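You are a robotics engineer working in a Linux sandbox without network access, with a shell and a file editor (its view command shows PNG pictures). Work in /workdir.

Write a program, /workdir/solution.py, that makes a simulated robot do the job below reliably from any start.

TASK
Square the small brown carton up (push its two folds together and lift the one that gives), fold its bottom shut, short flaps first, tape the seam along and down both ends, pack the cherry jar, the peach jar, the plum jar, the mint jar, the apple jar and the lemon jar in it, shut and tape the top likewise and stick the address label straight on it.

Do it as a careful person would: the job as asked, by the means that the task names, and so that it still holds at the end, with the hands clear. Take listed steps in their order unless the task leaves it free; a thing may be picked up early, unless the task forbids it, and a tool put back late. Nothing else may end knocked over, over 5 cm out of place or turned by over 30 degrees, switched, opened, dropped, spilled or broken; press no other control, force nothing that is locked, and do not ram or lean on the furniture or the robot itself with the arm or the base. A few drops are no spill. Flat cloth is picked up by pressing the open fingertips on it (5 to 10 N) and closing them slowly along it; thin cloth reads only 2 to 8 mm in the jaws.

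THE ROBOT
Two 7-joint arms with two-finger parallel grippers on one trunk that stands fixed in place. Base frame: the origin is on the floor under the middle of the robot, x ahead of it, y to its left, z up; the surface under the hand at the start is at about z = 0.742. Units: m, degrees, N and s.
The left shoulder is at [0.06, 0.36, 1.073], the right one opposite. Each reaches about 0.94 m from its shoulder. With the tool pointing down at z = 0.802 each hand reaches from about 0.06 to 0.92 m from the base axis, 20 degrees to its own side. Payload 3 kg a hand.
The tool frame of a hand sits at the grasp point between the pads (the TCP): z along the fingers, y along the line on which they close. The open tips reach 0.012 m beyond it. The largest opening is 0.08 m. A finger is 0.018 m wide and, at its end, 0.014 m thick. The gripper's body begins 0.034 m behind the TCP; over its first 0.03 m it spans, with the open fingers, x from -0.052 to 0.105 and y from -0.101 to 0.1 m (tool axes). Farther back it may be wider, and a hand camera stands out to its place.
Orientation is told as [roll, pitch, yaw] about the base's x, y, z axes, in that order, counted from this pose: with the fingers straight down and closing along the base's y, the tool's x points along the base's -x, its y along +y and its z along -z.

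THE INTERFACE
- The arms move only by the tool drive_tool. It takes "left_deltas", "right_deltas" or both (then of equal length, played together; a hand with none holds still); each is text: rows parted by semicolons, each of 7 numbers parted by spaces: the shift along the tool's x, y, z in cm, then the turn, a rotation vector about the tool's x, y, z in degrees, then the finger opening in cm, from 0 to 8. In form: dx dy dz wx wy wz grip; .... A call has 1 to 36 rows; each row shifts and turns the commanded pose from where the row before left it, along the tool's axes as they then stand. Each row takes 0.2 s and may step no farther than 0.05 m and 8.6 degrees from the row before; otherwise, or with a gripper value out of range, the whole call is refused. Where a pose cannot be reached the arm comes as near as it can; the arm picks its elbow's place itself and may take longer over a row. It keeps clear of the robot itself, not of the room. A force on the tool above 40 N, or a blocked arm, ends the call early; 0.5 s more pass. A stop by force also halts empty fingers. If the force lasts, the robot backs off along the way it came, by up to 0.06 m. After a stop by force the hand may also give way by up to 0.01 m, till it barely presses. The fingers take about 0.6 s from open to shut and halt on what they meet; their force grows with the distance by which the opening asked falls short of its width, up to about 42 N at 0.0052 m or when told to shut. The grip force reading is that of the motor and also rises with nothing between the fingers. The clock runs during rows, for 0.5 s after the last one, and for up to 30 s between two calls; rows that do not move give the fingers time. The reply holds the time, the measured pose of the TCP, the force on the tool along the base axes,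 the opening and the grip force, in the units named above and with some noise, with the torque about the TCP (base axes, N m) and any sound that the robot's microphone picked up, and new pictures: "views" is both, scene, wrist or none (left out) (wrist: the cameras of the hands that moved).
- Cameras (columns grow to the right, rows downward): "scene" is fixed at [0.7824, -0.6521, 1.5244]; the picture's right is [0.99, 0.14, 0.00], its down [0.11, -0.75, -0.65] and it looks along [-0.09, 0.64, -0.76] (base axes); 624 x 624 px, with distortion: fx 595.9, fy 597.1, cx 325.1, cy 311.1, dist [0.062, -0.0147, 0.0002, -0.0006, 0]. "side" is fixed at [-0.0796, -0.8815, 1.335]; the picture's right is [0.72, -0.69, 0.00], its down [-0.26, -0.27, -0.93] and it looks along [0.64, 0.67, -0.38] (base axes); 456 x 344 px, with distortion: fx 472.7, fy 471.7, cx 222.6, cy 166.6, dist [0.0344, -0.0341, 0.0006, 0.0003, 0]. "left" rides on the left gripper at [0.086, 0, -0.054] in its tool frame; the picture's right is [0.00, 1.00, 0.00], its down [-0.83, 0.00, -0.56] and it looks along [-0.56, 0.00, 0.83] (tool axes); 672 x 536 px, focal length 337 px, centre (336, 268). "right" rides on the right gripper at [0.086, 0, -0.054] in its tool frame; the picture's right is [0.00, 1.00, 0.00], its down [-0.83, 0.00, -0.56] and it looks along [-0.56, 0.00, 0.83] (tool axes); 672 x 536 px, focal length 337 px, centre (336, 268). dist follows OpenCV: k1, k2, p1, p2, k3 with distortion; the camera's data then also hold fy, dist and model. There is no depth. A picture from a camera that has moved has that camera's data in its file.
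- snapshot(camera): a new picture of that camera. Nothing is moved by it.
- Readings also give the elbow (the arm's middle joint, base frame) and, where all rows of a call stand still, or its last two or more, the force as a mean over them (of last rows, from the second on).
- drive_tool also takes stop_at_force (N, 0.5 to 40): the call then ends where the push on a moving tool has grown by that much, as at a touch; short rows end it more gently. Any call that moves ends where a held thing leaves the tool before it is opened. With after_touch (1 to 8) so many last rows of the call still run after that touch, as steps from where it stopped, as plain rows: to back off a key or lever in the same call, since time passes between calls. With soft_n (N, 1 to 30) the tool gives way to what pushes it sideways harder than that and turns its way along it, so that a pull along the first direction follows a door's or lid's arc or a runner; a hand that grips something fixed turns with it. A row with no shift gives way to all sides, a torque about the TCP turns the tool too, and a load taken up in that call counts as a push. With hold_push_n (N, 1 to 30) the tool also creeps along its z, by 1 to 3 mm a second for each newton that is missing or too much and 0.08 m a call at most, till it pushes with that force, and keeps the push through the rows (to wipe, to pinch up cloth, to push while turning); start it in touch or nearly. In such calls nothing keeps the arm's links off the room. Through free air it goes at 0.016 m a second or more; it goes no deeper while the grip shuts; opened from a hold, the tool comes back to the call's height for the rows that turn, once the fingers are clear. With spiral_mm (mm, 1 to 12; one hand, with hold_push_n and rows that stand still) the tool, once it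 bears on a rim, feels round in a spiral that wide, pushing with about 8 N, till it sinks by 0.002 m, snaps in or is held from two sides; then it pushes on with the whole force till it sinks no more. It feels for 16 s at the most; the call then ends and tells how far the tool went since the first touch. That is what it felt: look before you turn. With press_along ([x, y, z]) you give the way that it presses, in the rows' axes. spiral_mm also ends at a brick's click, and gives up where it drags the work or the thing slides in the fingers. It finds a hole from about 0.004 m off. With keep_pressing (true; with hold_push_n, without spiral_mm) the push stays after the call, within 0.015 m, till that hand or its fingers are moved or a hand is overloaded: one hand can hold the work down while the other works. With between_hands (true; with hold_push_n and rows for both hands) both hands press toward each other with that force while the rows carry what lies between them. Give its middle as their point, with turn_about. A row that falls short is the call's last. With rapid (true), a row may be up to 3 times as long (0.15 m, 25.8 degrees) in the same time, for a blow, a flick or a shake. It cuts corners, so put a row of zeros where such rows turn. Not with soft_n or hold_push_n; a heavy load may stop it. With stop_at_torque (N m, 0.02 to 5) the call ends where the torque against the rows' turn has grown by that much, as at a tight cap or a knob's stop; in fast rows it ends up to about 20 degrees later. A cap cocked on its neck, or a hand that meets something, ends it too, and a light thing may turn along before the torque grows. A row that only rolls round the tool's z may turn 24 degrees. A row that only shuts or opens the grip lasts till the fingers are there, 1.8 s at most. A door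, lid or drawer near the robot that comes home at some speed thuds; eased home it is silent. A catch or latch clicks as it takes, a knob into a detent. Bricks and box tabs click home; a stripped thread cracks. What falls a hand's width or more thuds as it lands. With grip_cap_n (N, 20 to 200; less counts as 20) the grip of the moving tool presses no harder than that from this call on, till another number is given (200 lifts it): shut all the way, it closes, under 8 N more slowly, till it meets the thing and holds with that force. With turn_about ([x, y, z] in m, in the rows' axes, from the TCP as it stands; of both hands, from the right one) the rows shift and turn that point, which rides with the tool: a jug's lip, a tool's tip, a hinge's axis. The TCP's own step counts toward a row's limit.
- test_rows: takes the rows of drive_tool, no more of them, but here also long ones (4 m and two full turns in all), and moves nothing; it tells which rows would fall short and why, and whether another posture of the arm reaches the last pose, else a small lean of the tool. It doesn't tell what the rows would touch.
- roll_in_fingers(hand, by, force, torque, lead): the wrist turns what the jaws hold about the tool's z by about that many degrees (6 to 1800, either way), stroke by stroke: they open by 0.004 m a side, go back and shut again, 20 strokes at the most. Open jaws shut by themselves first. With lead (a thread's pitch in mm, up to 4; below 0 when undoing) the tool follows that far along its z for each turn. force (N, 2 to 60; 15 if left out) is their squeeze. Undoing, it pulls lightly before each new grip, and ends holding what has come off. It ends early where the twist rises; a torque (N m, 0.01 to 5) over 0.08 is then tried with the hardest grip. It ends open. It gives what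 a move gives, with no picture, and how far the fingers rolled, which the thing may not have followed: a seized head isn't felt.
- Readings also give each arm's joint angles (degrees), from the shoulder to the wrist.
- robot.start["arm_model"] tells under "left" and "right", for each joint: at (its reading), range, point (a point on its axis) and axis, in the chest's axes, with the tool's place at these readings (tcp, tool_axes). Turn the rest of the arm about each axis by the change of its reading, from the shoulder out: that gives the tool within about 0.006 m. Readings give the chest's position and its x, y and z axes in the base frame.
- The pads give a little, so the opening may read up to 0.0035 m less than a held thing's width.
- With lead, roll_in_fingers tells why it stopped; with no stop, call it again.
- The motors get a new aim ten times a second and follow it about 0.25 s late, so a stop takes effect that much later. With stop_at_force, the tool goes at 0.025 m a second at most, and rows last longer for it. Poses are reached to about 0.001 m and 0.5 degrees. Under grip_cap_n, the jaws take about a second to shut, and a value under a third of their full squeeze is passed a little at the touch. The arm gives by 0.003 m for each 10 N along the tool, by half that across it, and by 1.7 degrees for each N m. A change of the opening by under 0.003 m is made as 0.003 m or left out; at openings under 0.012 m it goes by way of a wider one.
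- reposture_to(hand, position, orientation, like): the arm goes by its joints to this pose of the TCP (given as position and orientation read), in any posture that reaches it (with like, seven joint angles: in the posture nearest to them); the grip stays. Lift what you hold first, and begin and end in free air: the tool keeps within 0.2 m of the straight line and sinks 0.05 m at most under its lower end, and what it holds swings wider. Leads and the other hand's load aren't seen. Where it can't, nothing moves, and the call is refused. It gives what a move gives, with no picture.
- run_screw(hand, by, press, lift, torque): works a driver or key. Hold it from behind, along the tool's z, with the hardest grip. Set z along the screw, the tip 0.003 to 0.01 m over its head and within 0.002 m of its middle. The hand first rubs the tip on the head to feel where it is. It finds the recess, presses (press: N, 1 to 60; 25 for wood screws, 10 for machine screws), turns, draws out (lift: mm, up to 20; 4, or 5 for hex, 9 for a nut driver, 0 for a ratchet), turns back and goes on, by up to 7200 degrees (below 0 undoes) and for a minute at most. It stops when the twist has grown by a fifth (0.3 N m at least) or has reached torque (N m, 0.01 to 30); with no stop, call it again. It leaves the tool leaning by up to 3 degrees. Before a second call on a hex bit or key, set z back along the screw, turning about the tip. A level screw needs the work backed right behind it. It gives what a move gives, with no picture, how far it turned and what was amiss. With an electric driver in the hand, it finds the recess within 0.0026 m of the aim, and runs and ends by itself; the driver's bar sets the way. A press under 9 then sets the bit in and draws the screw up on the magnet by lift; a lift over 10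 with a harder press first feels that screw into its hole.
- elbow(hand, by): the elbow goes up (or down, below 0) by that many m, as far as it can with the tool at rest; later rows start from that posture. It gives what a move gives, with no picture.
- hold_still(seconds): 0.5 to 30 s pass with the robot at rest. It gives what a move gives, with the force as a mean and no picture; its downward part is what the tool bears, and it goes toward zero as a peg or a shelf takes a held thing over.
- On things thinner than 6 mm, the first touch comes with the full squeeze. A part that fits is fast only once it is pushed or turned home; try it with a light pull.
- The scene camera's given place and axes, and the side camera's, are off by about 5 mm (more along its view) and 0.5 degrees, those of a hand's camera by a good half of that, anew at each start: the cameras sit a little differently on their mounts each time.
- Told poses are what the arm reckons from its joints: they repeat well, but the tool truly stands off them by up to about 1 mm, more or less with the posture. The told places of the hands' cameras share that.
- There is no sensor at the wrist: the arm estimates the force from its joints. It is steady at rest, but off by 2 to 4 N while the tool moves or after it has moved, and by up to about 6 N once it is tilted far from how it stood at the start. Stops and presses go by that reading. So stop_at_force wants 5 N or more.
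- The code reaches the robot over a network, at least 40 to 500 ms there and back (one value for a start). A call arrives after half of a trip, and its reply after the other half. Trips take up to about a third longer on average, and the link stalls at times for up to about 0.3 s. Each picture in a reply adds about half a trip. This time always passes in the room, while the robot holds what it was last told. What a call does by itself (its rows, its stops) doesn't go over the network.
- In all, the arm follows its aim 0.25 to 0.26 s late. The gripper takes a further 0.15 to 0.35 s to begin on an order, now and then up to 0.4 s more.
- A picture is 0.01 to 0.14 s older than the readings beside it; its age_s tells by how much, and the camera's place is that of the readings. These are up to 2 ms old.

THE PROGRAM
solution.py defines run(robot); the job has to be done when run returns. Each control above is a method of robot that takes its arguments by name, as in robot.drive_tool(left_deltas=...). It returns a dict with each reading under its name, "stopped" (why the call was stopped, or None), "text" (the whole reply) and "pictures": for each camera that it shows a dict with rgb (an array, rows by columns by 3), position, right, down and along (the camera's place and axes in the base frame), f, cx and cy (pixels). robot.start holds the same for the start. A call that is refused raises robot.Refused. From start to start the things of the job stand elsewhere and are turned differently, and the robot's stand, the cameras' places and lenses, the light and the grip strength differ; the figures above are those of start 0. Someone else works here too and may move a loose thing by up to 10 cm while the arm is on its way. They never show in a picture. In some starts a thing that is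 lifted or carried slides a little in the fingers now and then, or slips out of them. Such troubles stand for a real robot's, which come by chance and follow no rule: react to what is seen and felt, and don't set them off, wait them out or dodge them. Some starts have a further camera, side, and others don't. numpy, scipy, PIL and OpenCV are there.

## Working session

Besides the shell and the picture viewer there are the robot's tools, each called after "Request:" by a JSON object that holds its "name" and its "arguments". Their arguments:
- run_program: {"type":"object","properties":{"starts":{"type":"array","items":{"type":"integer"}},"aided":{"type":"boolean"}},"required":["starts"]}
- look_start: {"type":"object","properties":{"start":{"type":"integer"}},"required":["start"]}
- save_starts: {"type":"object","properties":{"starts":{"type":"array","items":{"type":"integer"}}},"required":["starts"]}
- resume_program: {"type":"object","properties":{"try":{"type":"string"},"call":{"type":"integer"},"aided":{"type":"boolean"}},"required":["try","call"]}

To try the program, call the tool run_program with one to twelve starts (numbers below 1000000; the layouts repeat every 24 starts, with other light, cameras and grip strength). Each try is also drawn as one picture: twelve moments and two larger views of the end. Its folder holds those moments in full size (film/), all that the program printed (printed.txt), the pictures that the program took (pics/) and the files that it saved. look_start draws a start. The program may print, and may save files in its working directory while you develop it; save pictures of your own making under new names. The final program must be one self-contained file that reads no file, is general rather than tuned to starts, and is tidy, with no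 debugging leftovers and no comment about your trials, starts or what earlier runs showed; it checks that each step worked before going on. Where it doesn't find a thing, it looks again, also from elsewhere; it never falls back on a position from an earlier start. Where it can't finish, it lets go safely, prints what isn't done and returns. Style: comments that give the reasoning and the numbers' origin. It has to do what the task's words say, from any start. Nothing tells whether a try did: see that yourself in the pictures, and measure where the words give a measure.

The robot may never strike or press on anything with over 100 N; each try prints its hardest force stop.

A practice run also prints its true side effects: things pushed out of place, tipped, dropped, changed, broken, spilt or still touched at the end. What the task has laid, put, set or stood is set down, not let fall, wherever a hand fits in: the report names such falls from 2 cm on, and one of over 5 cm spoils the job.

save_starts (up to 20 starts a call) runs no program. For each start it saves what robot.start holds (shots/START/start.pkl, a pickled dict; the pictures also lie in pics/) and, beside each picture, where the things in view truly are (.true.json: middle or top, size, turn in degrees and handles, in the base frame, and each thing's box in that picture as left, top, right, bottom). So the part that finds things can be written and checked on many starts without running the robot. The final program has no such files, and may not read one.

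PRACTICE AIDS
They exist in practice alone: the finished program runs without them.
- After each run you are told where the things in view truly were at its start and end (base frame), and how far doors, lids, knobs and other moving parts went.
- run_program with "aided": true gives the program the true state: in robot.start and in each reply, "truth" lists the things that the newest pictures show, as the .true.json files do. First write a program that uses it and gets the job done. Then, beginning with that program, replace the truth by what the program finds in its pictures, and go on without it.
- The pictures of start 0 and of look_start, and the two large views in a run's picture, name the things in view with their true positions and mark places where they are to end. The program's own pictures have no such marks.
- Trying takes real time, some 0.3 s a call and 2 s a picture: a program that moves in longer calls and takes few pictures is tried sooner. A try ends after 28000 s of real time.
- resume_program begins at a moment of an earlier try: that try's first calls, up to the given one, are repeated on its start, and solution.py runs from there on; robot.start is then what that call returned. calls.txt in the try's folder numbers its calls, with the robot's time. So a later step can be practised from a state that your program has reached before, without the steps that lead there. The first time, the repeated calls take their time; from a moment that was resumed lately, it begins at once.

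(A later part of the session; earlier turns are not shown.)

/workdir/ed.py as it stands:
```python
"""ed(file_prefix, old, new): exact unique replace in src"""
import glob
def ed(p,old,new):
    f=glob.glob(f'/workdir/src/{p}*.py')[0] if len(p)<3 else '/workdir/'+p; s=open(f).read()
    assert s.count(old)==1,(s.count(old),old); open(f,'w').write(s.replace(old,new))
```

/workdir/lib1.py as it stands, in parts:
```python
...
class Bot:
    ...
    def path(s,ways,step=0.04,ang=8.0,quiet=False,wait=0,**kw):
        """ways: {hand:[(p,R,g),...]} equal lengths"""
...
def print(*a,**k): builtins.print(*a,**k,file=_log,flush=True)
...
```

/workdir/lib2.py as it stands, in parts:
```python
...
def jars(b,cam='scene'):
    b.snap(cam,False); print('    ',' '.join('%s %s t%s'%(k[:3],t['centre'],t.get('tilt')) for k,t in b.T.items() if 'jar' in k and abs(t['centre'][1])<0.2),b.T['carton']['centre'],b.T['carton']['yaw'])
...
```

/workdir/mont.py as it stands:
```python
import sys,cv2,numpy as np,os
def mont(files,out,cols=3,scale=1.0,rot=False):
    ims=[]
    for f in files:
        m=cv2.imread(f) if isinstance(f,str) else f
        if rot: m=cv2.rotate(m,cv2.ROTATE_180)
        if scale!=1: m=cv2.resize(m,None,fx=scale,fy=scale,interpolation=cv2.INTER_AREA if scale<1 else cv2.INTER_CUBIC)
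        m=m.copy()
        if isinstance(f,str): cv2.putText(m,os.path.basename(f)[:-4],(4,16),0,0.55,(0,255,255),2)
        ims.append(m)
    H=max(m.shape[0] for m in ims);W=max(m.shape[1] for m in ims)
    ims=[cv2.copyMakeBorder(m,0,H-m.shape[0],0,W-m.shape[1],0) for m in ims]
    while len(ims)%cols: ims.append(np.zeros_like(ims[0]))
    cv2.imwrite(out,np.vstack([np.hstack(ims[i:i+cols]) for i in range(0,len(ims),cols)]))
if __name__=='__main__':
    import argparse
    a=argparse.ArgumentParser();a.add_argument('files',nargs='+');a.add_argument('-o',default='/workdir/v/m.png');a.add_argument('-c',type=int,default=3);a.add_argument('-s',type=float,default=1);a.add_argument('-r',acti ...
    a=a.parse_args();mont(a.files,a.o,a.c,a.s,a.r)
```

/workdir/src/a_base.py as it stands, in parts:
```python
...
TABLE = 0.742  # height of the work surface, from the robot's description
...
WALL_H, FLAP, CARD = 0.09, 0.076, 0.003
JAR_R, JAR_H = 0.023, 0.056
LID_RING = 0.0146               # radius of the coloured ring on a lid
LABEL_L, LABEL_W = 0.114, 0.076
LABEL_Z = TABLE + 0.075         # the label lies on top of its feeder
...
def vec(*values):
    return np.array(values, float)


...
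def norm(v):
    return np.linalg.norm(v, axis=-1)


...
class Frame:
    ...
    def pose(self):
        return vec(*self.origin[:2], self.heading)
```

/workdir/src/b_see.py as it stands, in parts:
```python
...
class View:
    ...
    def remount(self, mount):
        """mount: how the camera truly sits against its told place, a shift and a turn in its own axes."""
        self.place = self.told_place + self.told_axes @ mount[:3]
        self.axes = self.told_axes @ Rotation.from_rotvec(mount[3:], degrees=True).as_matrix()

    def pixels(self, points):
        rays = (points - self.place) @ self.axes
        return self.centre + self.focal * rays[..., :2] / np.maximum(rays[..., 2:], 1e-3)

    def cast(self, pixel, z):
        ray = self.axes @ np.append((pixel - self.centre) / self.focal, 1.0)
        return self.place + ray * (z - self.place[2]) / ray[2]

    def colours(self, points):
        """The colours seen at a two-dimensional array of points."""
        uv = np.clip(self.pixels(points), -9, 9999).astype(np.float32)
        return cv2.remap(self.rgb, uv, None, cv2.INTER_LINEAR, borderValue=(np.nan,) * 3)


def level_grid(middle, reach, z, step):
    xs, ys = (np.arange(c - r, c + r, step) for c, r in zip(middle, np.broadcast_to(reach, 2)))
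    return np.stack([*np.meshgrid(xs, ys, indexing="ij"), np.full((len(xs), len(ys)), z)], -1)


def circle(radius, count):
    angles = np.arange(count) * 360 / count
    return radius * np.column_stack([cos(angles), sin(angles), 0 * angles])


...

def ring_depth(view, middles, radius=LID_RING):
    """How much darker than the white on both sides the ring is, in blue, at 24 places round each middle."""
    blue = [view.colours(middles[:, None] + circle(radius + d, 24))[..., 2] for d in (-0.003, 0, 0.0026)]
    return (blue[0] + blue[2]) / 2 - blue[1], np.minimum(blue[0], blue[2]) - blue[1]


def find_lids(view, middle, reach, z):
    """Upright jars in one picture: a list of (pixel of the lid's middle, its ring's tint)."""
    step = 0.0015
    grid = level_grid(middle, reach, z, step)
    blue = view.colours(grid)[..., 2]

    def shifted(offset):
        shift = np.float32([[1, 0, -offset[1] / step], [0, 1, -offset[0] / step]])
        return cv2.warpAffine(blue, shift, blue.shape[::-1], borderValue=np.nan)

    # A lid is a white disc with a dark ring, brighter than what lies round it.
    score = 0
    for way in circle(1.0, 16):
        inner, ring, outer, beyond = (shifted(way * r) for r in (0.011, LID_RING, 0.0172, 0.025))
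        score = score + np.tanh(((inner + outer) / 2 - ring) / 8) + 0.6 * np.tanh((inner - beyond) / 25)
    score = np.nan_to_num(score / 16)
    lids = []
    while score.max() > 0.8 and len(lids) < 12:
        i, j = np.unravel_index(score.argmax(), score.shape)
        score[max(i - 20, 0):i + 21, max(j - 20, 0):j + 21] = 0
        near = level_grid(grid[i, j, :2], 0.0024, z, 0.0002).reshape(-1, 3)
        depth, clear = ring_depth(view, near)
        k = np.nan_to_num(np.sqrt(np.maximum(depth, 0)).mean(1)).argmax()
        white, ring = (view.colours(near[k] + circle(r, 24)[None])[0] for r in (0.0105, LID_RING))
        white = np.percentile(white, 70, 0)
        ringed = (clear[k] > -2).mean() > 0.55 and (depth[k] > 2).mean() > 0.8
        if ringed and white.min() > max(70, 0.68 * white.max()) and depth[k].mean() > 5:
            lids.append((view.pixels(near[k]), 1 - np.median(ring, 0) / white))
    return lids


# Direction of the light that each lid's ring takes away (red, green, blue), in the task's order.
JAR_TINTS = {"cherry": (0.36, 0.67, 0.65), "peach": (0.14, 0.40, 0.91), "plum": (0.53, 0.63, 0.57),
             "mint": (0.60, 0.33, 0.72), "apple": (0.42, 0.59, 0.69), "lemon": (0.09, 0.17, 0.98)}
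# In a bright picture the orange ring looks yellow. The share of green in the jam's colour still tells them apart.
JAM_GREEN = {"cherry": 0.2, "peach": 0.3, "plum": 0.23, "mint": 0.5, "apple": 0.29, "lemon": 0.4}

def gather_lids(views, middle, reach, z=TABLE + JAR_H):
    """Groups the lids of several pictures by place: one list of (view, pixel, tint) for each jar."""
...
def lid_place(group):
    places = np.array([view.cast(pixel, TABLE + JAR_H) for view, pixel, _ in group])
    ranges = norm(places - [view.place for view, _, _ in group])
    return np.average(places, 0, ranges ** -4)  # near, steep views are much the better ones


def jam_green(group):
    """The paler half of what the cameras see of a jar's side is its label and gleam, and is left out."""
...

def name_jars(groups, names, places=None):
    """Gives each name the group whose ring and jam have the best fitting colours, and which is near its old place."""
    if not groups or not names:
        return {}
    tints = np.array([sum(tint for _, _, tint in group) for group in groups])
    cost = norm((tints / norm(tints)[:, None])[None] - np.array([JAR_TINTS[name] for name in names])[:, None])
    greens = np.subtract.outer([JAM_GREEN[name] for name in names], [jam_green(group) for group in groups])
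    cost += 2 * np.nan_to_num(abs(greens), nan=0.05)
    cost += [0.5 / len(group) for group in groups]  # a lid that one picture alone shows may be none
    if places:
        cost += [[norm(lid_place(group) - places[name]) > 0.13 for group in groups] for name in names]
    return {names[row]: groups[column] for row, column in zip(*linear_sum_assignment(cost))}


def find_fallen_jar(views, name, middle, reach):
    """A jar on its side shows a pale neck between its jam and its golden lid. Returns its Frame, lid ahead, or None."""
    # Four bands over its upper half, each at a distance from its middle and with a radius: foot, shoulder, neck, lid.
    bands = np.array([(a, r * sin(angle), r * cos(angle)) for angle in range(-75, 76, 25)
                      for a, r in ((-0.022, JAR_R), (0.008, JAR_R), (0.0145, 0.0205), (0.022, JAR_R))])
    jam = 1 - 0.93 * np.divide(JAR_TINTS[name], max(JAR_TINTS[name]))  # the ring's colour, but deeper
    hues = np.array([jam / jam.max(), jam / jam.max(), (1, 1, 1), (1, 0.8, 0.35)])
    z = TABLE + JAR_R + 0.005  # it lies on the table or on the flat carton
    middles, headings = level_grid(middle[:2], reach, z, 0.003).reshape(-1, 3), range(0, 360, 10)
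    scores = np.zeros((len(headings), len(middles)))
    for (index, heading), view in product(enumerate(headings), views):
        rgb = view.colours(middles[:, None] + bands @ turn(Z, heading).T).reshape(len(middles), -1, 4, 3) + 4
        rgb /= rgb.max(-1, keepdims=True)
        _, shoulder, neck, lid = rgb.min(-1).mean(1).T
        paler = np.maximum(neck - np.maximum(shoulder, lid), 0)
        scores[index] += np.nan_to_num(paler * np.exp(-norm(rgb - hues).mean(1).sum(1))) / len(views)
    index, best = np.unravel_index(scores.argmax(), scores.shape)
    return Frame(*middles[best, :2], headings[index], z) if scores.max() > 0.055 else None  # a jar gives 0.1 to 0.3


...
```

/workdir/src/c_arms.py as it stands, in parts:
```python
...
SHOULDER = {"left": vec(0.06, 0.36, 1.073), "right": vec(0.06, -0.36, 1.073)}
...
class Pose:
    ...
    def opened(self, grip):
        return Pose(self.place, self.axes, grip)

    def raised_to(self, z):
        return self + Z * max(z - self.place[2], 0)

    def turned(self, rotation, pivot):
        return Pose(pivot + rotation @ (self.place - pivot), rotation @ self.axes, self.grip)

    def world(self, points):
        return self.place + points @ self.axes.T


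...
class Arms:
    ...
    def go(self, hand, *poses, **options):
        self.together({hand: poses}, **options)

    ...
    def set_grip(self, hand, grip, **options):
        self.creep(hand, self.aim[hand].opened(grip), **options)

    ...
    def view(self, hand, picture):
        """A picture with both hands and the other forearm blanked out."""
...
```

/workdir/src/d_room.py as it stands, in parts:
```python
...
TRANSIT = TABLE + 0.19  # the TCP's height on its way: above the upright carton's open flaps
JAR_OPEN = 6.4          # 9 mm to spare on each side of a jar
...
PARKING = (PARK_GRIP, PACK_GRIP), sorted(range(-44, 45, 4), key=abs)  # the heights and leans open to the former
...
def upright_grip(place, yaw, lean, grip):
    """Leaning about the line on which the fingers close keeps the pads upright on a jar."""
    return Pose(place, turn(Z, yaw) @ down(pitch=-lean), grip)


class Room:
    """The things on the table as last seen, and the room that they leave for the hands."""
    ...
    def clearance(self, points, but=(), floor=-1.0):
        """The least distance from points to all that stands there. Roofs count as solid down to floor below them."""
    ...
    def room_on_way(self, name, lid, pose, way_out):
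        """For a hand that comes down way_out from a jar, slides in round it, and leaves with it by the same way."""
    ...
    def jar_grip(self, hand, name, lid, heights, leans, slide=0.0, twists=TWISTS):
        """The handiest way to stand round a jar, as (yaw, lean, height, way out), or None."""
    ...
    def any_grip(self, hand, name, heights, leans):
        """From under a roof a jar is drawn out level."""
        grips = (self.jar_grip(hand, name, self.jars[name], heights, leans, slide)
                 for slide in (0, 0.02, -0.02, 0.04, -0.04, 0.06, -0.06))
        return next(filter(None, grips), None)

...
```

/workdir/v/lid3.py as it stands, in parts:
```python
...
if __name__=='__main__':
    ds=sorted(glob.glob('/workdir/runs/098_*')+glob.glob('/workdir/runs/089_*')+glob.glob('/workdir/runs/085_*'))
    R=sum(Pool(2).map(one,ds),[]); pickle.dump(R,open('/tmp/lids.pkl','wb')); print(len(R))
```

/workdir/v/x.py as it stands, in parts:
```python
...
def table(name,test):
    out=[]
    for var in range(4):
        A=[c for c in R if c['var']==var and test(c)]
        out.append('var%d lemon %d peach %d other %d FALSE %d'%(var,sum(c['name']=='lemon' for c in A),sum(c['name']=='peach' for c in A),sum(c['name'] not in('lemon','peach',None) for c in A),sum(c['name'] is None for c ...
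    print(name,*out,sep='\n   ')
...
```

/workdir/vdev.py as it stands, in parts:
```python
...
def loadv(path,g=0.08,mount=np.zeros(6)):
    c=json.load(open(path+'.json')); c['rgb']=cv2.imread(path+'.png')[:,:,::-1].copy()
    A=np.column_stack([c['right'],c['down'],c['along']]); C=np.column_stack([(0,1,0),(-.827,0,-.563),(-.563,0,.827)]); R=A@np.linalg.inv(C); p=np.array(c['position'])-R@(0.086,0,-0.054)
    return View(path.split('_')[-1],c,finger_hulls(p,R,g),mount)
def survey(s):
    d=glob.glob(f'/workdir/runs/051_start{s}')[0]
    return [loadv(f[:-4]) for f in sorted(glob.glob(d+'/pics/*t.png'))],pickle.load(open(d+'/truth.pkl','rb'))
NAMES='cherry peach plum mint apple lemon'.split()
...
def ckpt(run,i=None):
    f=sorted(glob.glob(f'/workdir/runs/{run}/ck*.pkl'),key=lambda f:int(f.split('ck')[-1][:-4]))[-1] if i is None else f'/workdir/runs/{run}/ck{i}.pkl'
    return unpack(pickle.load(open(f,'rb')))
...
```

```bash
cd /workdir; cat >> v/x.py <<'EOF'
print('=====')
for wm,s1,o in ((0,0.95,0.7),(0,0.9,0.7),(0,0.9,0.8),(0,0.85,0.8),(0,0.9,0.6),(0,0.95,0.5),(240,0.9,0.7)):
    table('washed %s'%((wm,s1,o),),lambda c:c['f']['wh'] and (c['f']['ringed'] or c['f']['wmin']>wm and c['f']['s1']>s1 and c['f']['outer']>o))
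t=lambda c:c['f']['wh'] and not c['f']['ringed'] and c['f']['s1']>.9 and c['f']['outer']>.7
print(collections.Counter((c['run'],c['vi'],tuple(c['p'][:2].round(2).tolist())) for c in R if t(c) and c['name'] is None).most_common(20))
EOF
python3 - < v/x.py | sed -n '/=====/,$p'
```

```text
=====
washed (0, 0.95, 0.7)
   var0 lemon 138 peach 143 other 551 FALSE 3
   var1 lemon 110 peach 133 other 522 FALSE 6
   var2 lemon 133 peach 130 other 534 FALSE 4
   var3 lemon 66 peach 112 other 444 FALSE 16
washed (0, 0.9, 0.7)
   var0 lemon 138 peach 144 other 551 FALSE 3
   var1 lemon 112 peach 136 other 523 FALSE 6
   var2 lemon 133 peach 130 other 534 FALSE 4
   var3 lemon 67 peach 115 other 452 FALSE 16
washed (0, 0.9, 0.8)
   var0 lemon 137 peach 143 other 549 FALSE 2
   var1 lemon 111 peach 134 other 523 FALSE 6
   var2 lemon 111 peach 124 other 519 FALSE 3
   var3 lemon 65 peach 114 other 450 FALSE 16
washed (0, 0.85, 0.8)
   var0 lemon 137 peach 143 other 549 FALSE 2
   var1 lemon 111 peach 134 other 525 FALSE 6
   var2 lemon 111 peach 125 other 519 FALSE 3
   var3 lemon 65 peach 119 other 458 FALSE 18
washed (0, 0.9, 0.6)
   var0 lemon 139 peach 144 other 552 FALSE 3
   var1 lemon 115 peach 136 other 524 FALSE 7
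   var2 lemon 138 peach 143 other 555 FALSE 4
   var3 lemon 69 peach 115 other 452 FALSE 19
washed (0, 0.95, 0.5)
   var0 lemon 139 peach 143 other 553 FALSE 4
   var1 lemon 115 peach 133 other 524 FALSE 6
   var2 lemon 138 peach 143 other 557 FALSE 5
   var3 lemon 69 peach 112 other 445 FALSE 16
washed (240, 0.9, 0.7)
   var0 lemon 136 peach 143 other 550 FALSE 2
   var1 lemon 112 peach 135 other 523 FALSE 6
   var2 lemon 117 peach 127 other 528 FALSE 3
   var3 lemon 67 peach 114 other 452 FALSE 16
[(('085_start124', 0, (0.75, -0.17)), 2), (('085_start122', 0, (0.8, -0.2)), 1), (('085_start124', 0, (0.75, -0.16)), 1)]
```

```bash
cd /workdir; cp -r src src_098; cat > /tmp/e1.py <<'EOF'
import re
s=open('/workdir/src/b_see.py').read()
a=s.index('def ring_depth('); b=s.index("# Direction of the light that each lid's ring")
new='''def find_lids(view, middle, reach, z):
    """Upright jars in one picture: a list of (pixel of the lid's middle, its ring's tint)."""
    step = 0.0015
    grid = level_grid(middle, reach, z, step)
    blue = view.colours(grid)[..., 2]

    def shifted(offset):
        shift = np.float32([[1, 0, -offset[1] / step], [0, 1, -offset[0] / step]])
        return cv2.warpAffine(blue, shift, blue.shape[::-1], borderValue=np.nan)

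    # Going outward, a lid is white, has a coloured ring, is white again and has a golden rim. Blue shows all that.
    score = 0
    for way in circle(1.0, 16):
        inner, ring, outer, rim, beyond = (shifted(way * r) for r in LID_RADII)
        score = score + np.tanh(((inner + outer) / 2 - ring) / 8) + 0.6 * np.tanh((outer - rim) / 25)
        score = score + 0.6 * np.tanh((inner - beyond) / 25)
    score = np.nan_to_num(score / 16)
    lids = []
    while score.max() > 0.8 and len(lids) < 12:
        i, j = np.unravel_index(score.argmax(), score.shape)
        score[max(i - 20, 0):i + 21, max(j - 20, 0):j + 21] = 0
        near = level_grid(grid[i, j, :2], 0.0024, z, 0.0002).reshape(-1, 3)
        rgb = np.array([view.colours(near[:, None] + circle(r, 24)) for r in LID_RADII])
        inner, ring, outer, rim, beyond = rgb[..., 2]
        depth = (inner + outer) / 2 - ring
        k = np.nan_to_num((np.sqrt(np.maximum(depth, 0)) + 0.3 * np.sqrt(np.maximum(outer - rim, 0))).mean(1)).argmax()
        white = np.percentile(rgb[0, k], 70, 0)
        ringed = (np.minimum(inner, outer) - ring > -2)[k].mean() > 0.55 and np.percentile(depth[k], 20) > 2
        # Glare or blur wipes out a yellow ring. What is left is a white spot of the lid's size.
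        spot = (inner - beyond > 20)[k].mean() > 0.85 and np.percentile(outer[k], 15) > 0.6 * white[2]
        if (spot or ringed and depth[k].mean() > 5) and white.min() > max(70, 0.68 * white.max()):
            lids.append((view.pixels(near[k]), np.maximum(1 - np.median(rgb[1, k], 0) / white, 0.02 * Z)))
    return lids


'''
open('/workdir/src/b_see.py','w').write(s[:a]+new+s[b:])
from ed import ed
ed('a','''LID_RING = 0.0146               # radius of the coloured ring on a lid
''','''LID_RADII = 0.0112, 0.0146, 0.0172, 0.0203, 0.025  # in the white, on the ring, in the white, on the rim, beyond
''')
EOF
python3 /tmp/e1.py; grep -n "LID_RING\|ring_depth" src/*.py fake.py; cat > v/lid4.py <<'EOF'
import sys,glob
sys.path.insert(0,'/workdir')
from vdev import *
import vdev,time
from multiprocessing import Pool
OLD={}; exec(''.join(open(f).read() for f in sorted(glob.glob('/workdir/src_098/*.py'))),OLD)
def one(s):
    out=[]
    for gain,blur in ((1,0),(1.35,0),(1,1),(1.7,0)):
      for name,M in (('old',OLD),('new',vdev.__dict__)):
        V,T=survey(s)
        for v in V:
            im=v.rgb*gain
            if blur: im=cv2.GaussianBlur(im,(0,0),blur)
            v.rgb=np.minimum(im,255)
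        t=time.time(); L=M['name_jars'](M['gather_lids'](V,(0.76,0.03),(0.25,0.55)),NAMES); t=time.time()-t
        m=M['fit_mounts']([g for g in L.values() if len(g)>1])
        for v in V: v.remount(m[v.hand])
        e=[norm(M['lid_place'](L[n])[:2]-T[n+' jar']['centre'][:2])*1000 if len(L.get(n,()))>1 else -1 for n in NAMES]
        out.append((gain,blur,name,e,t))
    return out
if __name__=='__main__':
    R=sum(Pool(2).map(one,range(24,36)),[])
    for key in sorted(set(r[:3] for r in R)):
        E=np.array([r[3] for r in R if r[:3]==key]); ok=E[(E>=0)&(E<15)]
        print(key,'missing',(E<0).sum(0),'wrong',(E>15).sum(0),'err mean %.2f max %.2f'%(ok.mean(),ok.max()),'t %.1f'%np.mean([r[4] for r in R if r[:3]==key]))
EOF
cp v/lid4.py _l.py; time python3 _l.py; rm _l.py
```

```text
(1, 0, 'new') missing [0 0 0 0 0 0] wrong [0 0 0 0 0 0] err mean 1.19 max 3.44 t 0.7
(1, 0, 'old') missing [0 0 0 0 0 0] wrong [0 0 0 0 0 0] err mean 1.18 max 3.52 t 0.5
(1, 1, 'new') missing [0 0 1 0 0 0] wrong [0 0 0 0 0 0] err mean 1.21 max 3.55 t 0.6
(1, 1, 'old') missing [0 0 1 0 0 4] wrong [0 0 0 0 0 0] err mean 1.20 max 3.52 t 0.5
(1.35, 0, 'new') missing [0 1 0 0 2 1] wrong [0 3 0 0 1 3] err mean 1.26 max 4.09 t 0.7
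(1.35, 0, 'old') missing [0 0 0 1 3 2] wrong [0 3 0 0 0 4] err mean 1.16 max 3.50 t 0.5
(1.7, 0, 'new') missing [0 2 2 1 3 3] wrong [0 7 0 0 6 4] err mean 1.42 max 6.60 t 0.7
(1.7, 0, 'old') missing [0 2 3 5 7 4] wrong [0 7 0 0 2 5] err mean 1.33 max 3.43 t 0.5
real	0m33.873s
user	1m5.054s
sys	0m1.625s
```

```bash
cd /workdir; cat > v/lid5.py <<'EOF'
import sys,glob
sys.path.insert(0,'/workdir')
from vdev import *
import vdev,time
def jg2(group):
    ring, depths = lid_place(group) + circle(JAR_R, 36), vec(0.022, 0.03, 0.038, 0.046)[:, None, None]
    seen = [view.colours(ring[np.argsort(norm(ring - view.place))[:11]] - depths * Z) for view, _, _ in group]
    rgb = np.reshape(seen, (-1, 3)) + 4
    paleness = rgb.min(1) / rgb.max(1) + (rgb.max(1)>250)
    return np.median((rgb[:, 1] / rgb.sum(1))[paleness <= np.nanpercentile(paleness,30)])
for gain in (1,1.35,1.7):
    D={n:[] for n in NAMES}
    for s in range(24,36):
        V,T=survey(s)
        for v in V: v.rgb=np.minimum(v.rgb*gain,255)
        for g in gather_lids(V,(0.76,0.03),(0.25,0.55)):
            n=min(NAMES,key=lambda n:norm(lid_place(g)[:2]-T[n+' jar']['centre'][:2]))
            if norm(lid_place(g)[:2]-T[n+' jar']['centre'][:2])<0.015:
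                t=sum(t for _,_,t in g); D[n].append((jam_green(g),jg2(g),*(t/norm(t))))
    for n in ('peach','lemon','apple'):
        print(gain,n,*[np.round(np.nanpercentile(np.array(D[n])[:,i],[0,25,50,75,100]),2) for i in range(5)])
EOF
python3 - < v/lid5.py; cat > v/pk2.py <<'EOF'
from vdev import *
import re
z=TABLE+1.5*CARD+JAR_H
fs=sorted(glob.glob('/workdir/runs/098_start155/pics/*t.png'))[-6:]
for f in fs:
    v=loadv(f[:-4]); print(f[-13:],[v.cast(p,z)[:2].round(3).tolist() for p,t in find_lids(v,(0.614,0.031),0.13,z)])
EOF
python3 - < v/pk2.py
```

```text
1 peach [0.27 0.29 0.3  0.31 0.33] [0.27 0.28 0.29 0.31 0.32] [0.1  0.13 0.15 0.17 0.18] [0.3  0.38 0.4  0.42 0.45] [0.88 0.9  0.9  0.92 0.95]
1 lemon [0.37 0.4  0.4  0.41 0.41] [0.36 0.4  0.4  0.41 0.41] [0.05 0.07 0.1  0.13 0.14] [0.08 0.13 0.18 0.2  0.24] [0.96 0.97 0.98 0.99 1.  ]
1 apple [0.26 0.28 0.29 0.3  0.31] [0.25 0.27 0.28 0.29 0.31] [0.34 0.4  0.41 0.44 0.49] [0.58 0.58 0.58 0.59 0.6 ] [0.64 0.68 0.7  0.71 0.74]
1.35 peach [0.27 0.29 0.3  0.31 0.33] [0.26 0.27 0.29 0.3  0.31] [0.   0.   0.   0.02 0.04] [0.   0.02 0.09 0.25 0.33] [0.94 0.97 1.   1.   1.  ]
1.35 lemon [0.35 0.4  0.4  0.41 0.41] [0.35 0.39 0.4  0.41 0.41] [0.   0.   0.   0.   0.05] [0.   0.   0.   0.   0.08] [1. 1. 1. 1. 1.]
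1.35 apple [0.25 0.28 0.29 0.3  0.31] [0.25 0.27 0.28 0.29 0.31] [0.01 0.12 0.23 0.3  0.49] [0.32 0.51 0.55 0.58 0.6 ] [0.65 0.75 0.8  0.85 0.95]
1.7 peach [0.26 0.28 0.3  0.32 0.37] [0.27 0.27 0.29 0.3  0.35] [0. 0. 0. 0. 0.] [0.   0.   0.   0.   0.02] [1. 1. 1. 1. 1.]
1.7 lemon [0.35 0.4  0.4  0.41 0.45] [0.35 0.38 0.4  0.41 0.45] [0. 0. 0. 0. 0.] [0. 0. 0. 0. 0.] [1. 1. 1. 1. 1.]
1.7 apple [0.25 0.27 0.28 0.3  0.31] [0.24 0.27 0.27 0.29 0.3 ] [0.   0.01 0.1  0.16 0.46] [0.2  0.34 0.49 0.55 0.59] [0.67 0.82 0.86 0.94 0.98]
/437_left.png [[0.583, -0.027], [0.622, 0.012], [0.665, 0.038], [0.603, 0.062]]
438_right.png [[0.612, 0.049], [0.63, -0.001], [0.672, 0.031], [0.649, 0.092], [0.567, 0.025], [0.589, -0.034]]
/440_left.png [[0.583, -0.028], [0.621, 0.011], [0.603, 0.061], [0.664, 0.038], [0.643, 0.097], [0.564, 0.035]]
441_right.png [[0.611, 0.049], [0.63, -0.001], [0.649, 0.092], [0.672, 0.031], [0.589, -0.035], [0.567, 0.025]]
/443_left.png [[0.584, -0.027], [0.623, 0.012], [0.666, 0.038], [0.604, 0.062]]
444_right.png [[0.612, 0.05], [0.631, -0.0], [0.672, 0.031], [0.649, 0.092], [0.567, 0.025], [0.589, -0.034]]
```

```bash
cd /workdir; cat > v/lid6.py <<'EOF'
import sys,glob
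sys.path.insert(0,'/workdir')
from vdev import *
import vdev,time,inspect
from multiprocessing import Pool
src=open('/workdir/src/b_see.py').read(); f=src[src.index('def name_jars'):src.index('def find_fallen_jar')]
NJ={}
for w in (2,3,4,6,9):
    d=dict(vdev.__dict__); exec(f.replace('cost += 2 *','cost += %d *'%w),d); NJ[w]=d['name_jars']
def one(d):
    fs=sorted(glob.glob(d+'/pics/*t.png'))[:8]; out=[]
    V=[loadv(f[:-4]) for f in fs]; base=[v.rgb.copy() for v in V]; ref=None
    for gain in (1,1.2,1.35,0.7):
        for v,b in zip(V,base): v.rgb=np.minimum(b*gain,255)
        G=gather_lids(V,(0.76,0.03),(0.25,0.55))
        ref=ref or {n:lid_place(g) for n,g in NJ[2](G,NAMES).items()}
        for w in NJ:
            L=NJ[w](G,NAMES)
            miss=any(len(L.get(n,()))<2 for n in NAMES); wrong=not miss and any(norm(lid_place(L[n])-ref[n])>0.015 for n in NAMES)
            out.append((gain,w,miss,wrong,d[-3:]))
    return out
if __name__=='__main__':
    ds=sorted(glob.glob('/workdir/runs/098_*')+glob.glob('/workdir/runs/089_*')+glob.glob('/workdir/runs/085_*')+glob.glob('/workdir/runs/083_*'))
    R=sum(Pool(2).map(one,ds),[])
    for key in sorted(set(r[:2] for r in R)):
        print(key,'missing',[r[4] for r in R if r[:2]==key and r[2]],'wrong',[r[4] for r in R if r[:2]==key and r[3]])
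EOF
cp v/lid6.py _l.py; time python3 _l.py; rm _l.py
```

```text
(0.7, 2) missing [] wrong []
(0.7, 3) missing [] wrong []
(0.7, 4) missing [] wrong []
(0.7, 6) missing [] wrong []
(0.7, 9) missing [] wrong ['111', '115']
(1, 2) missing [] wrong []
(1, 3) missing [] wrong []
(1, 4) missing [] wrong []
(1, 6) missing [] wrong []
(1, 9) missing [] wrong ['111']
(1.2, 2) missing ['154'] wrong ['118', '143']
(1.2, 3) missing ['154'] wrong ['118', '143']
(1.2, 4) missing ['154'] wrong ['118', '143']
(1.2, 6) missing ['154'] wrong ['118', '143']
(1.2, 9) missing ['108', '154'] wrong ['111', '118', '135', '143']
(1.35, 2) missing ['111', '115', '123', '130', '136', '139', '141', '142', '145', '149', '151', '152', '154'] wrong ['118', '122', '131', '135']
(1.35, 3) missing ['111', '115', '123', '130', '136', '139', '141', '142', '145', '149', '151', '152', '154'] wrong ['118', '122', '131', '135']
(1.35, 4) missing ['111', '115', '123', '130', '136', '139', '141', '142', '145', '149', '151', '152', '154'] wrong ['118', '122', '131', '135']
(1.35, 6) missing ['111', '123', '130', '136', '139', '141', '142', '145', '149', '151', '152', '154'] wrong ['118', '122', '131', '134', '135']
(1.35, 9) missing ['108', '111', '123', '130', '136', '139', '141', '142', '145', '149', '152', '154'] wrong ['118', '122', '131', '134', '135']
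real	1m38.847s
user	3m12.231s
sys	0m3.413s
```

```bash
cd /workdir; tail -22 runs/099_start147/log.txt | cut -c1-260; cat sim.py | head -80
```

```text
236 put_gun_back:1528  |l 0.619,0.272,1.100 lag -0.8,0.3,0.2 F 1,1,-3 g22.1/29 q-1,14,10,93,2,91,-176 K6 ROL -2.1,0.5,-1.6 T0.39 
237 put_gun_back:1529 RP |l 0.792,0.416,0.960 lag -0.6,0.3,-0.4 F -1,-1,-4 g22.1/30 q-13,32,10,96,-3,36,-188 
238 put_gun_back:1530  |l 0.791,0.415,0.781 lag -1.2,-0.1,0.8 F -1,-0,-3 g22.1/29 q-12,50,8,94,-8,20,-185 K6 ROL -1.4,0.2,1.6 T0.33 
239 put_gun_back:1531  |l 0.791,0.415,0.760 lag -0.9,-0.3,0.5 F -1,0,-2 g22.1/29 q-12,53,8,92,-9,18,-185 K6 ROL -1.4,-0.4,1.0 T0.32 
240 put_gun_back:1532  |l 0.791,0.415,0.761 lag -1.2,-0.3,0.8 F -1,-1,2 g50.0/0 q-12,53,8,92,-9,18,-185 K6 ROL -1.7,-0.3,1.3 T-0.06 
241 put_gun_back:1534  |l 0.791,0.415,0.961 lag -1.3,0.1,0.6 F -0,1,1 g50.0/0 q-15,32,12,96,-6,36,-186 
242 taped:1613  |r 0.637,-0.043,1.018 lag 0.5,-1.2,0.8 F 0,-0,-0 g80.0/0 q-10,26,35,100,27,59,-103 
243 flank:982 RP |r 0.661,-0.109,1.068 lag -0.1,0.5,-0.2 F 2,-0,-0 g80.0/0 q21,18,1,94,-0,67,-87 
244 flank:982 RP |l 0.564,0.153,1.069 lag -0.5,-0.3,0.2 F -1,-1,-0 g50.0/0 q14,-0,9,119,0,61,-47 
245 side_views:1079  |l 0.568,0.144,1.058 lag 0.2,0.1,0.0 F -1,0,1 g80.0/0 q14,1,9,119,-0,60,-46 |r 0.657,-0.100,1.059 lag 0.1,0.6,0.1 F 1,-2,1 g80.0/0 q22,19,2,95,-1,66,-86 
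  LOC find_box:1068 top_outline 0.6132 0.0216 20.1 [85.1 83.5  0. ] share 0.76
      TRUTH box 0.6125 0.0220 0.8630 psi 20.2 age 0 ctn [0.639, -0.051, 0.863] y20.0 t90 ribo 90 riwa 89 babo 90 bawa 91 lewa 89 lebo 90 frbo 90
249 taped:1618 RP |r 0.485,-0.036,1.019 lag -0.2,-0.1,0.1 F 2,-1,0 g80.0/0 q27,0,8,127,12,51,7 
250 taped:1619 RP |l 0.742,0.079,1.018 lag 0.5,-0.4,-0.2 F -2,1,1 g80.0/0 q4,35,22,81,-6,60,-135 
253 flank:982 RP |r 0.662,-0.110,1.069 lag 0.5,0.2,0.5 F -1,0,1 g80.0/0 q20,18,3,94,-1,68,-87 
254 flank:982 RP |l 0.565,0.153,1.069 lag 0.3,0.0,0.2 F 1,2,-0 g80.0/0 q13,-0,10,119,-0,61,-48 
  TAPE [32. 32. 32. 33. 33. 34. 34. 32. 31. 31. 31.]
  TAPE [28. 27. 28. 25.]
  TAPE [40. 39. 39. 39.]
    TRUTH box 0.6125 0.0220 0.8630 psi 20.2 age 0 ctn [0.639, -0.051, 0.863] y20.0 t90 ribo 90 riwa 89 babo 90 bawa 91 rito 1 lewa 89 lebo 90 frbo 90
    cherr 0.589,0.299,0.770 peach 0.590,0.369,0.770 plum  0.849,0.288,0.770 mint  0.589,-0.232,0.770 apple 0.587,-0.302,0.770 lemon 0.775,-0.238,0.770 addre 0.732,-0.343,0.817 y-96.0 t0 red t 0.746,0.418,0.771 y-5.0 t0
== END OK t 430
"""offline kinematic stand-in for the robot: postures, reach, arm-arm and arm-wall clearance"""
import numpy as np, kin
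from kin import Rot,Arm,rot
from scipy.spatial import cKDTree
R0=np.diag([-1.,1,-1])
def boxpts(x,y,z,d=0.008):
    g=[np.linspace(a,b,max(2,int((b-a)/d)+1)) for a,b in(x,y,z)]
    P=np.stack(np.meshgrid(*g,indexing='ij'),-1).reshape(-1,3)
    on=np.zeros(len(P),bool)
    for i in range(3): on|=(P[:,i]==g[i][0])|(P[:,i]==g[i][-1])
    return P[on]
def _body():
    B=boxpts((-.031,.031),(-.1,.1),(-.1,-.034)); B[:,0]*=np.interp(abs(B[:,1]),[0.03,0.1],[1,0.65])
    a=np.linspace(0,6.28,24); W=np.array([[.045*np.cos(t),.045*np.sin(t),z] for t in a for z in np.arange(-.2,-.1,.012)])
    return np.vstack([B,boxpts((-.052,-.028),(-.016,.016),(-.077,-.04)),boxpts((.079,.105),(-.013,.013),(-.075,-.049)),boxpts((.03,.08),(-.01,.01),(-.085,-.07)),W])
BODY=_body()
def fingers(g):
    F=boxpts((-.009,.009),(0,1),(-.034,.012),0.006); F=F[(F[:,1]==0)|(F[:,1]==1)]; F[:,1]=g/2+F[:,1]*np.interp(F[:,2],[-.02,.008],[.026,.014])
    return np.vstack([F,F*[1,-1,1]])
def links(A,q):
    p,R,P,Ax=A.fk(q,True); S=[]
    for a,b,r in((1,2,.06),(2,3,.06)):
        for t in np.linspace(0,1,7): S.append([*(P[a]+(P[b]-P[a])*t),r])
    sg=1 if A.h=='right' else -1; f=-sg*Ax[4]; y=Ax[5]*sg
    for k in(-.055,0,.055): S.append([*(P[3]+Ax[3]*k),.055])
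    for t,k,r in((.34,0,.058),(.3,0,.058),(.25,0,.058),(.2,.02,.055),(.15,.05,.045),(.1,.075,.04),(.05,.085,.042),(0,.08,.05),(0,.04,.048),(0,0,.048)): S.append([*(P[4]+f*t+y*k),r])
    for t in(.03,.07,.11,.14): S.append([*(P[6]-R[:,2]*t),.047])
    return np.array(S),p,R,P
class Fake:
    def __init__(s,start=kin.S,wall=0.53,q=None):
        s.A={h:Arm(h,start) for h in('left','right')}; s.q={h:np.array(q[h] if q else start[h+'_joint angles'],float) for h in s.A}
        s.g={h:0.08 for h in s.A}; s.cmd={h:s.A[h].fk(s.q[h]) for h in s.A}; s.wall=wall; s.start=s.reply(); s.extra=None; s.env=None; s.n=0; s.verbose=True
    def reply(s):
        r={'stopped':None,'text':'','clock':0,'pictures':{}}
        for h in s.A:
            p,R=s.cmd[h]; r[h+'_position']=list(np.round(p,4)); r[h+'_orientation']=list(Rot.from_matrix(R@R0.T).as_euler('xyz',degrees=True))
            r[h+'_wrist_force']=r[h+'_torque']=[0,0,0]; r[h+'_opening']=s.g[h]; r[h+'_grip_force']=23; r[h+'_joint angles']=list(s.q[h]); r[h+'_elbow']=list(s.A[h].fk(s.q[h],True)[2][3])
        return r
    def measure(s,m):
        L={h:links(s.A[h],s.q[h]) for h in s.A}; H={h:np.vstack([BODY,fingers(s.g[h])])@L[h][2].T+L[h][1] for h in s.A}
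        if s.extra is not None: H['left']=np.vstack([H['left'],s.extra@L['left'][2].T+L['left'][1]])
        l,r=L['left'][0],L['right'][0]
        d=min((np.linalg.norm(l[:,None,:3]-r[None,:,:3],axis=2)-l[:,3:]-r[:,3]).min(),(cKDTree(H['left']).query(r[:,:3])[0]-r[:,3]).min(),(cKDTree(H['right']).query(l[:,:3])[0]-l[:,3]).min(),cKDTree(H['left']).query(H['right'][::2])[0].min())
        v={'arms':d,'wall':s.wall-max((l[7:,1]+l[7:,3]).max(),H['left'][:,1].max())}
        for h in s.A:
            v[h[0]+'lim']=np.minimum(s.q[h]-s.A[h].lim[:,0],s.A[h].lim[:,1]-s.q[h]).min()/1000; v[h[0]+'q4']=s.q[h][3]/1000; v[h[0]+'q6']=s.q[h][5]/1000
            v[h[0]+'z']=min(H[h][:len(BODY),2].min(),(L[h][0][:,2]-L[h][0][:,3]).min())-0.742
            if s.env: v[h[0]+'env']=s.env(H[h][:len(BODY)])
        for k in v: m[k]=min(m.get(k,9),v[k])
    def say(s,m,tag):
        s.n+=1
        if s.verbose: print('%3d'%s.n,tag,' '.join('%s %d'%(k,v*1000) for k,v in m.items() if k in('arms','wall') or (k[0] in tag and v<{'lim':.012,'q4':.055,'q6':.012,'z':.08,'env':.02}[k[1:]])),*[h[0]+str(np.round(s.q[h]).astype(int).tolist()).replace(' ','') for h in s.A if h[0] in tag])
    def drive_tool(s,left_deltas=None,right_deltas=None,**k):
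        rows={h:[[float(v) for v in r.split()] for r in d.split(';')] for h,d in(('left',left_deltas),('right',right_deltas)) if d}; m={}; bad=''
        for i in range(len(next(iter(rows.values())))):
            for h in rows:
                r=rows[h][i]; p,R=s.cmd[h]
                for t in(.5,1):
                    c=(p+R@np.array(r[:3])/100*t,R@Rot.from_rotvec(np.array(r[3:6])*t,degrees=True).as_matrix())
                    s.q[h],ok=s.A[h].ik(*c,s.q[h])
                s.cmd[h]=c; s.g[h]=r[6]/100
                if not ok and h not in bad: bad+=' FAIL %s ROW %d'%(h,i)
            s.measure(m)
        s.say(m,''.join(h[0] for h in rows)+bad.upper()); return s.reply()
    def elbow(s,hand,by):
        A=s.A[hand]; q=s.q[hand]; z0=A.fk(q,True)[2][3][2]; m={}
        for _ in range(150):
            p,R,P,Ax=A.fk(q,True); n=np.linalg.svd(np.vstack([np.cross(Ax,p-P).T,Ax.T]))[2][-1]
            c=[A.ik(*s.cmd[hand],q+sg*2*n)[0] for sg in(1,-1)]; zs=[A.fk(x,True)[2][3][2]*np.sign(by) for x in c]; i=int(np.argmax(zs))
            if zs[i]<=P[3][2]*np.sign(by)+1e-5 or abs(P[3][2]-z0)>=abs(by): break
            q=c[i]
        s.q[hand]=q; s.measure(m); s.say(m,hand[0]+' ELBOW'); return s.reply()
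    def reposture_to(s,hand,position,orientation,like):
        c=(np.array(position),kin.rpy(*orientation)); q,ok=s.A[hand].ik(*c,np.array(like,float),pull=np.array(like,float)); q0=s.q[hand]; m={}
        for t in np.linspace(0,1,10): s.q[hand]=q0+(q-q0)*t; s.measure(m)
        s.cmd[hand]=c; s.say(m,hand[0]+' REPOST'+('' if ok else ' FAIL')); return s.reply()
    def hold_still(s,seconds): return s.reply()
    def snapshot(s,camera): return {'pictures':{camera:None}}

GUN=np.vstack([boxpts((-.11,.015),(-.011,.011),(-.018,.018)),boxpts((.0,.125),(-.045,.015),(.022,.028)),np.array([[.081+.051*np.cos(t),-.023+.051*np.sin(t),z] for t in np.linspace(0,6.28,30) for z in(-.026,0,.022)]),boxpts((.125,.194),(.01,.047),(-.027,.028))])
```

```bash
cd /workdir; cat runs/098_start147/printed.txt | cut -c1-400; tail -22 runs/098_start147/calls.txt | cut -c1-170; grep -n "take_jar\|set_down" runs/099_start147/log.txt | cut -c1-150 | sed -n 30,60p; grep "room" runs/099_start147/log.txt | cut -c1-600
```

```text
Stopped: stopped in row 2 (right hand): the arm was blocked (forearm on something outside); the commanded pose is now the measured one. Not done: square the carton up; stand it bottom up; spread the long bottom flaps; fold the bottom shut; tape the bottom; turn the carton over; spread the long top flaps; pack the jars; fold the top shut; tape the top; stick the label on.
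93 131.9 s snapshot
94 133.7 s drive_tool
95 134.9 s drive_tool
96 136.3 s drive_tool
97 137.6 s drive_tool
98 138.6 s drive_tool
99 139.9 s drive_tool
100 140.0 s snapshot
101 141.8 s drive_tool
102 143.0 s drive_tool
103 144.3 s drive_tool
104 145.7 s drive_tool
105 146.8 s drive_tool
106 148.2 s drive_tool
107 148.2 s snapshot
108 150.3 s drive_tool
109 151.5 s drive_tool
110 152.3 s drive_tool
111 153.8 s drive_tool
112 154.6 s drive_tool
113 156.2 s drive_tool
114 160.6 s drive_tool
64:60 set_down:1284  |l 0.589,0.369,0.790 lag 0.3,0.0,-0.1 F 0,1,2 g63.6/0 q4,27,-4,130,5,23,34 
68:64 take_jar:1229  |r 0.520,-0.360,1.070 lag 0.2,0.3,0.1 F 2,-2,1 g64.0/0 q-3,-15,3,135,1,60,-1 
70:66 take_jar:1238  |r 0.933,-0.305,0.858 lag 0.3,0.5,0.3 F 2,-0,-1 g64.0/0 q-18,72,33,60,-52,14,-163 
72:68 take_jar:1244  |r 0.935,-0.306,0.796 lag 2.0,-0.6,6.3 F 1,-0,0 g64.0/0 q-16,82,32,52,-51,11,-166 STOP stopped in row 8 (right hand): the arm was
73:69 take_jar:1251  |r 0.934,-0.306,0.796 lag -0.1,-0.1,0.0 F 1,-0,-0 g64.0/0 q-16,82,32,52,-51,11,-166 
74:70 take_jar:1253  |r 0.932,-0.306,0.838 lag -0.5,0.0,-1.9 F 2,-1,-0 g64.0/0 q-18,74,32,59,-52,13,-164 
75:71 take_jar:1255  |r 0.933,-0.305,0.930 lag 0.1,0.3,-2.1 F 4,0,-1 g64.0/0 q-21,64,36,66,-50,18,-164 
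77:73 take_jar:1238  |r 0.932,-0.306,0.857 lag -0.9,-0.5,-1.3 F 2,-0,-1 g64.0/0 q-18,72,34,60,-49,19,-167 
79:75 take_jar:1244  |r 0.932,-0.306,0.789 lag -0.7,-0.7,-1.2 F 2,-1,0 g64.0/0 q-15,82,33,51,-48,17,-169 
80:76 take_jar:1245  |r 0.932,-0.306,0.789 lag -0.7,-0.5,-1.1 F 2,-1,0 g46.0/29 q-15,82,33,51,-48,17,-169 
81:77 take_jar:1248  |r 0.933,-0.306,0.808 lag -0.1,-0.4,-1.6 F 2,1,-3 g46.0/29 q-16,79,33,54,-48,18,-168 
82:78 set_down:1278  |r 0.932,-0.306,0.878 lag -0.6,-0.3,-2.2 F 2,0,-2 g46.0/29 q-19,70,35,61,-48,20,-167 
84:80 set_down:1281  |r 0.588,-0.301,0.799 lag -0.9,-0.1,-0.8 F 0,-0,1 g46.0/29 q0,38,-2,106,30,71,25 
85:81 set_down:1282  |r 0.588,-0.302,0.789 lag -0.9,-0.4,-1.0 F 0,-1,-0 g46.0/29 q0,39,-2,105,30,70,24 
86:82 set_down:1283  |r 0.588,-0.302,0.789 lag -0.9,-0.4,-1.0 F 0,-1,1 g63.8/0 q0,39,-2,105,30,70,24 
87:83 set_down:1284  |r 0.588,-0.302,0.789 lag -0.9,-0.4,-1.0 F 0,-1,1 g63.8/0 q0,39,-2,105,30,70,24 
  LOC read_room:1013 lying_outline 0.6880 0.0089 -7.3 [] share 0.66
  LOC read_room:1014 gun_outline 0.7433 0.4194 -4.8 [0.019] share 0.82
  LOC read_room:1015 label_outline 0.7307 -0.3425 -5.4 [] share 0.98
  LOC read_room:1016 leaflet_outline 0.8702 0.0012 1.9 [] share 0.88
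    room 0.544 -0.43132106467351006 0.5926789353264909 work [ 0.612  0.02  20.   ] mounts [-0.0003  0.0003  0.0001 -0.2704  0.0405 -0.0627] [ 0.0004  0.0018  0.0007 -0.1212 -0.0262  0.0741] jars che [0.6002 0.2917] pea [0.7217 0.244 ] plu [0.8492 0.2887] min [ 0.6412 -0.2309] app [ 0.9329 -0.3054] lem [ 0.7754 -0.2366]
```

```bash
cd /workdir; cat > /tmp/e1.py <<'EOF'
from ed import ed
ed('c','''def spare_reach(hand, pose):
    """By the arm's model the wrist lies 0.21 m behind the TCP and 0.088 m aside, up to 0.719 m from the shoulder."""
    way = (pose.world(-0.21 * Z) - SHOULDER[hand]) @ pose.axes
    return 0.719 - np.hypot(way[2], norm(way[:2]) - 0.088)
''','''def wrist_of(hand, pose):
    """By the arm's model the wrist lies 0.21 m behind the TCP and 0.088 m aside, toward the shoulder."""
    aside = ((SHOULDER[hand] - pose.place) @ pose.axes)[:2]
    return pose.world(np.append(0.088 * aside / norm(aside), -0.21))


def spare_reach(hand, pose):
    return 0.719 - norm(wrist_of(hand, pose) - SHOULDER[hand])  # the model's arm is that long when stretched
''')
ed('d','''                free = min(self.room_on_way(name, lid, pose, way_out), spare / 2, 0.012)
''','''                # The forearm's end bulges by 0.06 to 0.09 m, according to how it is turned.
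                bulge = (self.clearance(wrist_of(hand, pose)[None]) - 0.065) / 3
                free = min(self.room_on_way(name, lid, pose, way_out), spare / 2, bulge, 0.012)
''')
ed('f','''                arms.set_grip(hand, JAR_OPEN)
                clear = pose + way_out
                arms.go(hand, clear.raised_to(arms.aim[hand].place[2]), clear + 0.05 * Z, step=0.012)
''','''                with suppress(Trouble):
                    arms.go(hand, arms.aim[hand].opened(JAR_OPEN))
                    clear = pose + way_out
                    arms.go(hand, clear.raised_to(arms.aim[hand].place[2] + 0.004), clear + 0.05 * Z, step=0.012)
                leans = [each for each in leans if each != lean] or leans
''')
EOF
python3 /tmp/e1.py; cat > v/x.py <<'EOF'
from vdev import *
c=ckpt('099_start147',1); R=Room(); R.__dict__.update(c['room'])
R.jars['mint']=vec(0.589,-0.232,0.798)
print(R.any_grip('right','apple',*PARKING))
for lean in (-28,-32,-36,-40,-44):
    g=R.jar_grip('right','apple',R.jars['apple'],PARKING[0],[lean])
    if g:
        p=upright_grip(R.jars['apple']+g[2]*Z,g[0],lean,6.4); print(g,spare_reach('right',p.raised_to(TRANSIT)),R.clearance(wrist_of('right',p)[None]))
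EOF
python3 - < v/x.py; ls runs/098_start146/pics | tail -14 | grep png; tail -22 runs/098_start146/calls.txt | tr '\n' ';'
```

```text
(np.float64(191.07712022035167), -36, -0.008, array([0., 0., 0.]))
(np.float64(183.57712022035167), -28, 0.004, array([0., 0., 0.])) 0.020649915231422344 0.12910549697521634
(np.float64(191.07712022035167), -32, -0.008, array([0., 0., 0.])) 0.02944527411494058 0.10531939199014972
(np.float64(191.07712022035167), -36, -0.008, array([0., 0., 0.])) 0.037824588198223985 0.09161612377695884
(np.float64(198.57712022035167), -40, 0.004, array([0., 0., 0.])) 0.04260018824427003 0.09391320406500496
(np.float64(198.57712022035167), -44, 0.004, array([0., 0., 0.])) 0.04858710689228041 0.08126524901577381
424_left.png
429_left.png
474_left.png
476_left.png
478_left.png
480_left.png
482_left.png
413 853.4 s drive_tool;414 855.8 s drive_tool;415 857.9 s drive_tool;416 862.0 s drive_tool;417 864.6 s reposture_to;418 866.4 s drive_tool;419 867.9 s drive_tool;420 871.1 s reposture_to;421 871.4 s snapshot;422 874.8 s reposture_to;423 875.1 s snapshot;424 879.9 s reposture_to;425 880.2 s snapshot;426 883.5 s reposture_to;427 883.9 s snapshot;428 887.6 s drive_tool;429 888.0 s snapshot;430 892.0 s drive_tool;431 893.9 s drive_tool;432 895.8 s drive_tool;433 897.3 s drive_tool;434 900.9 s drive_tool;
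```

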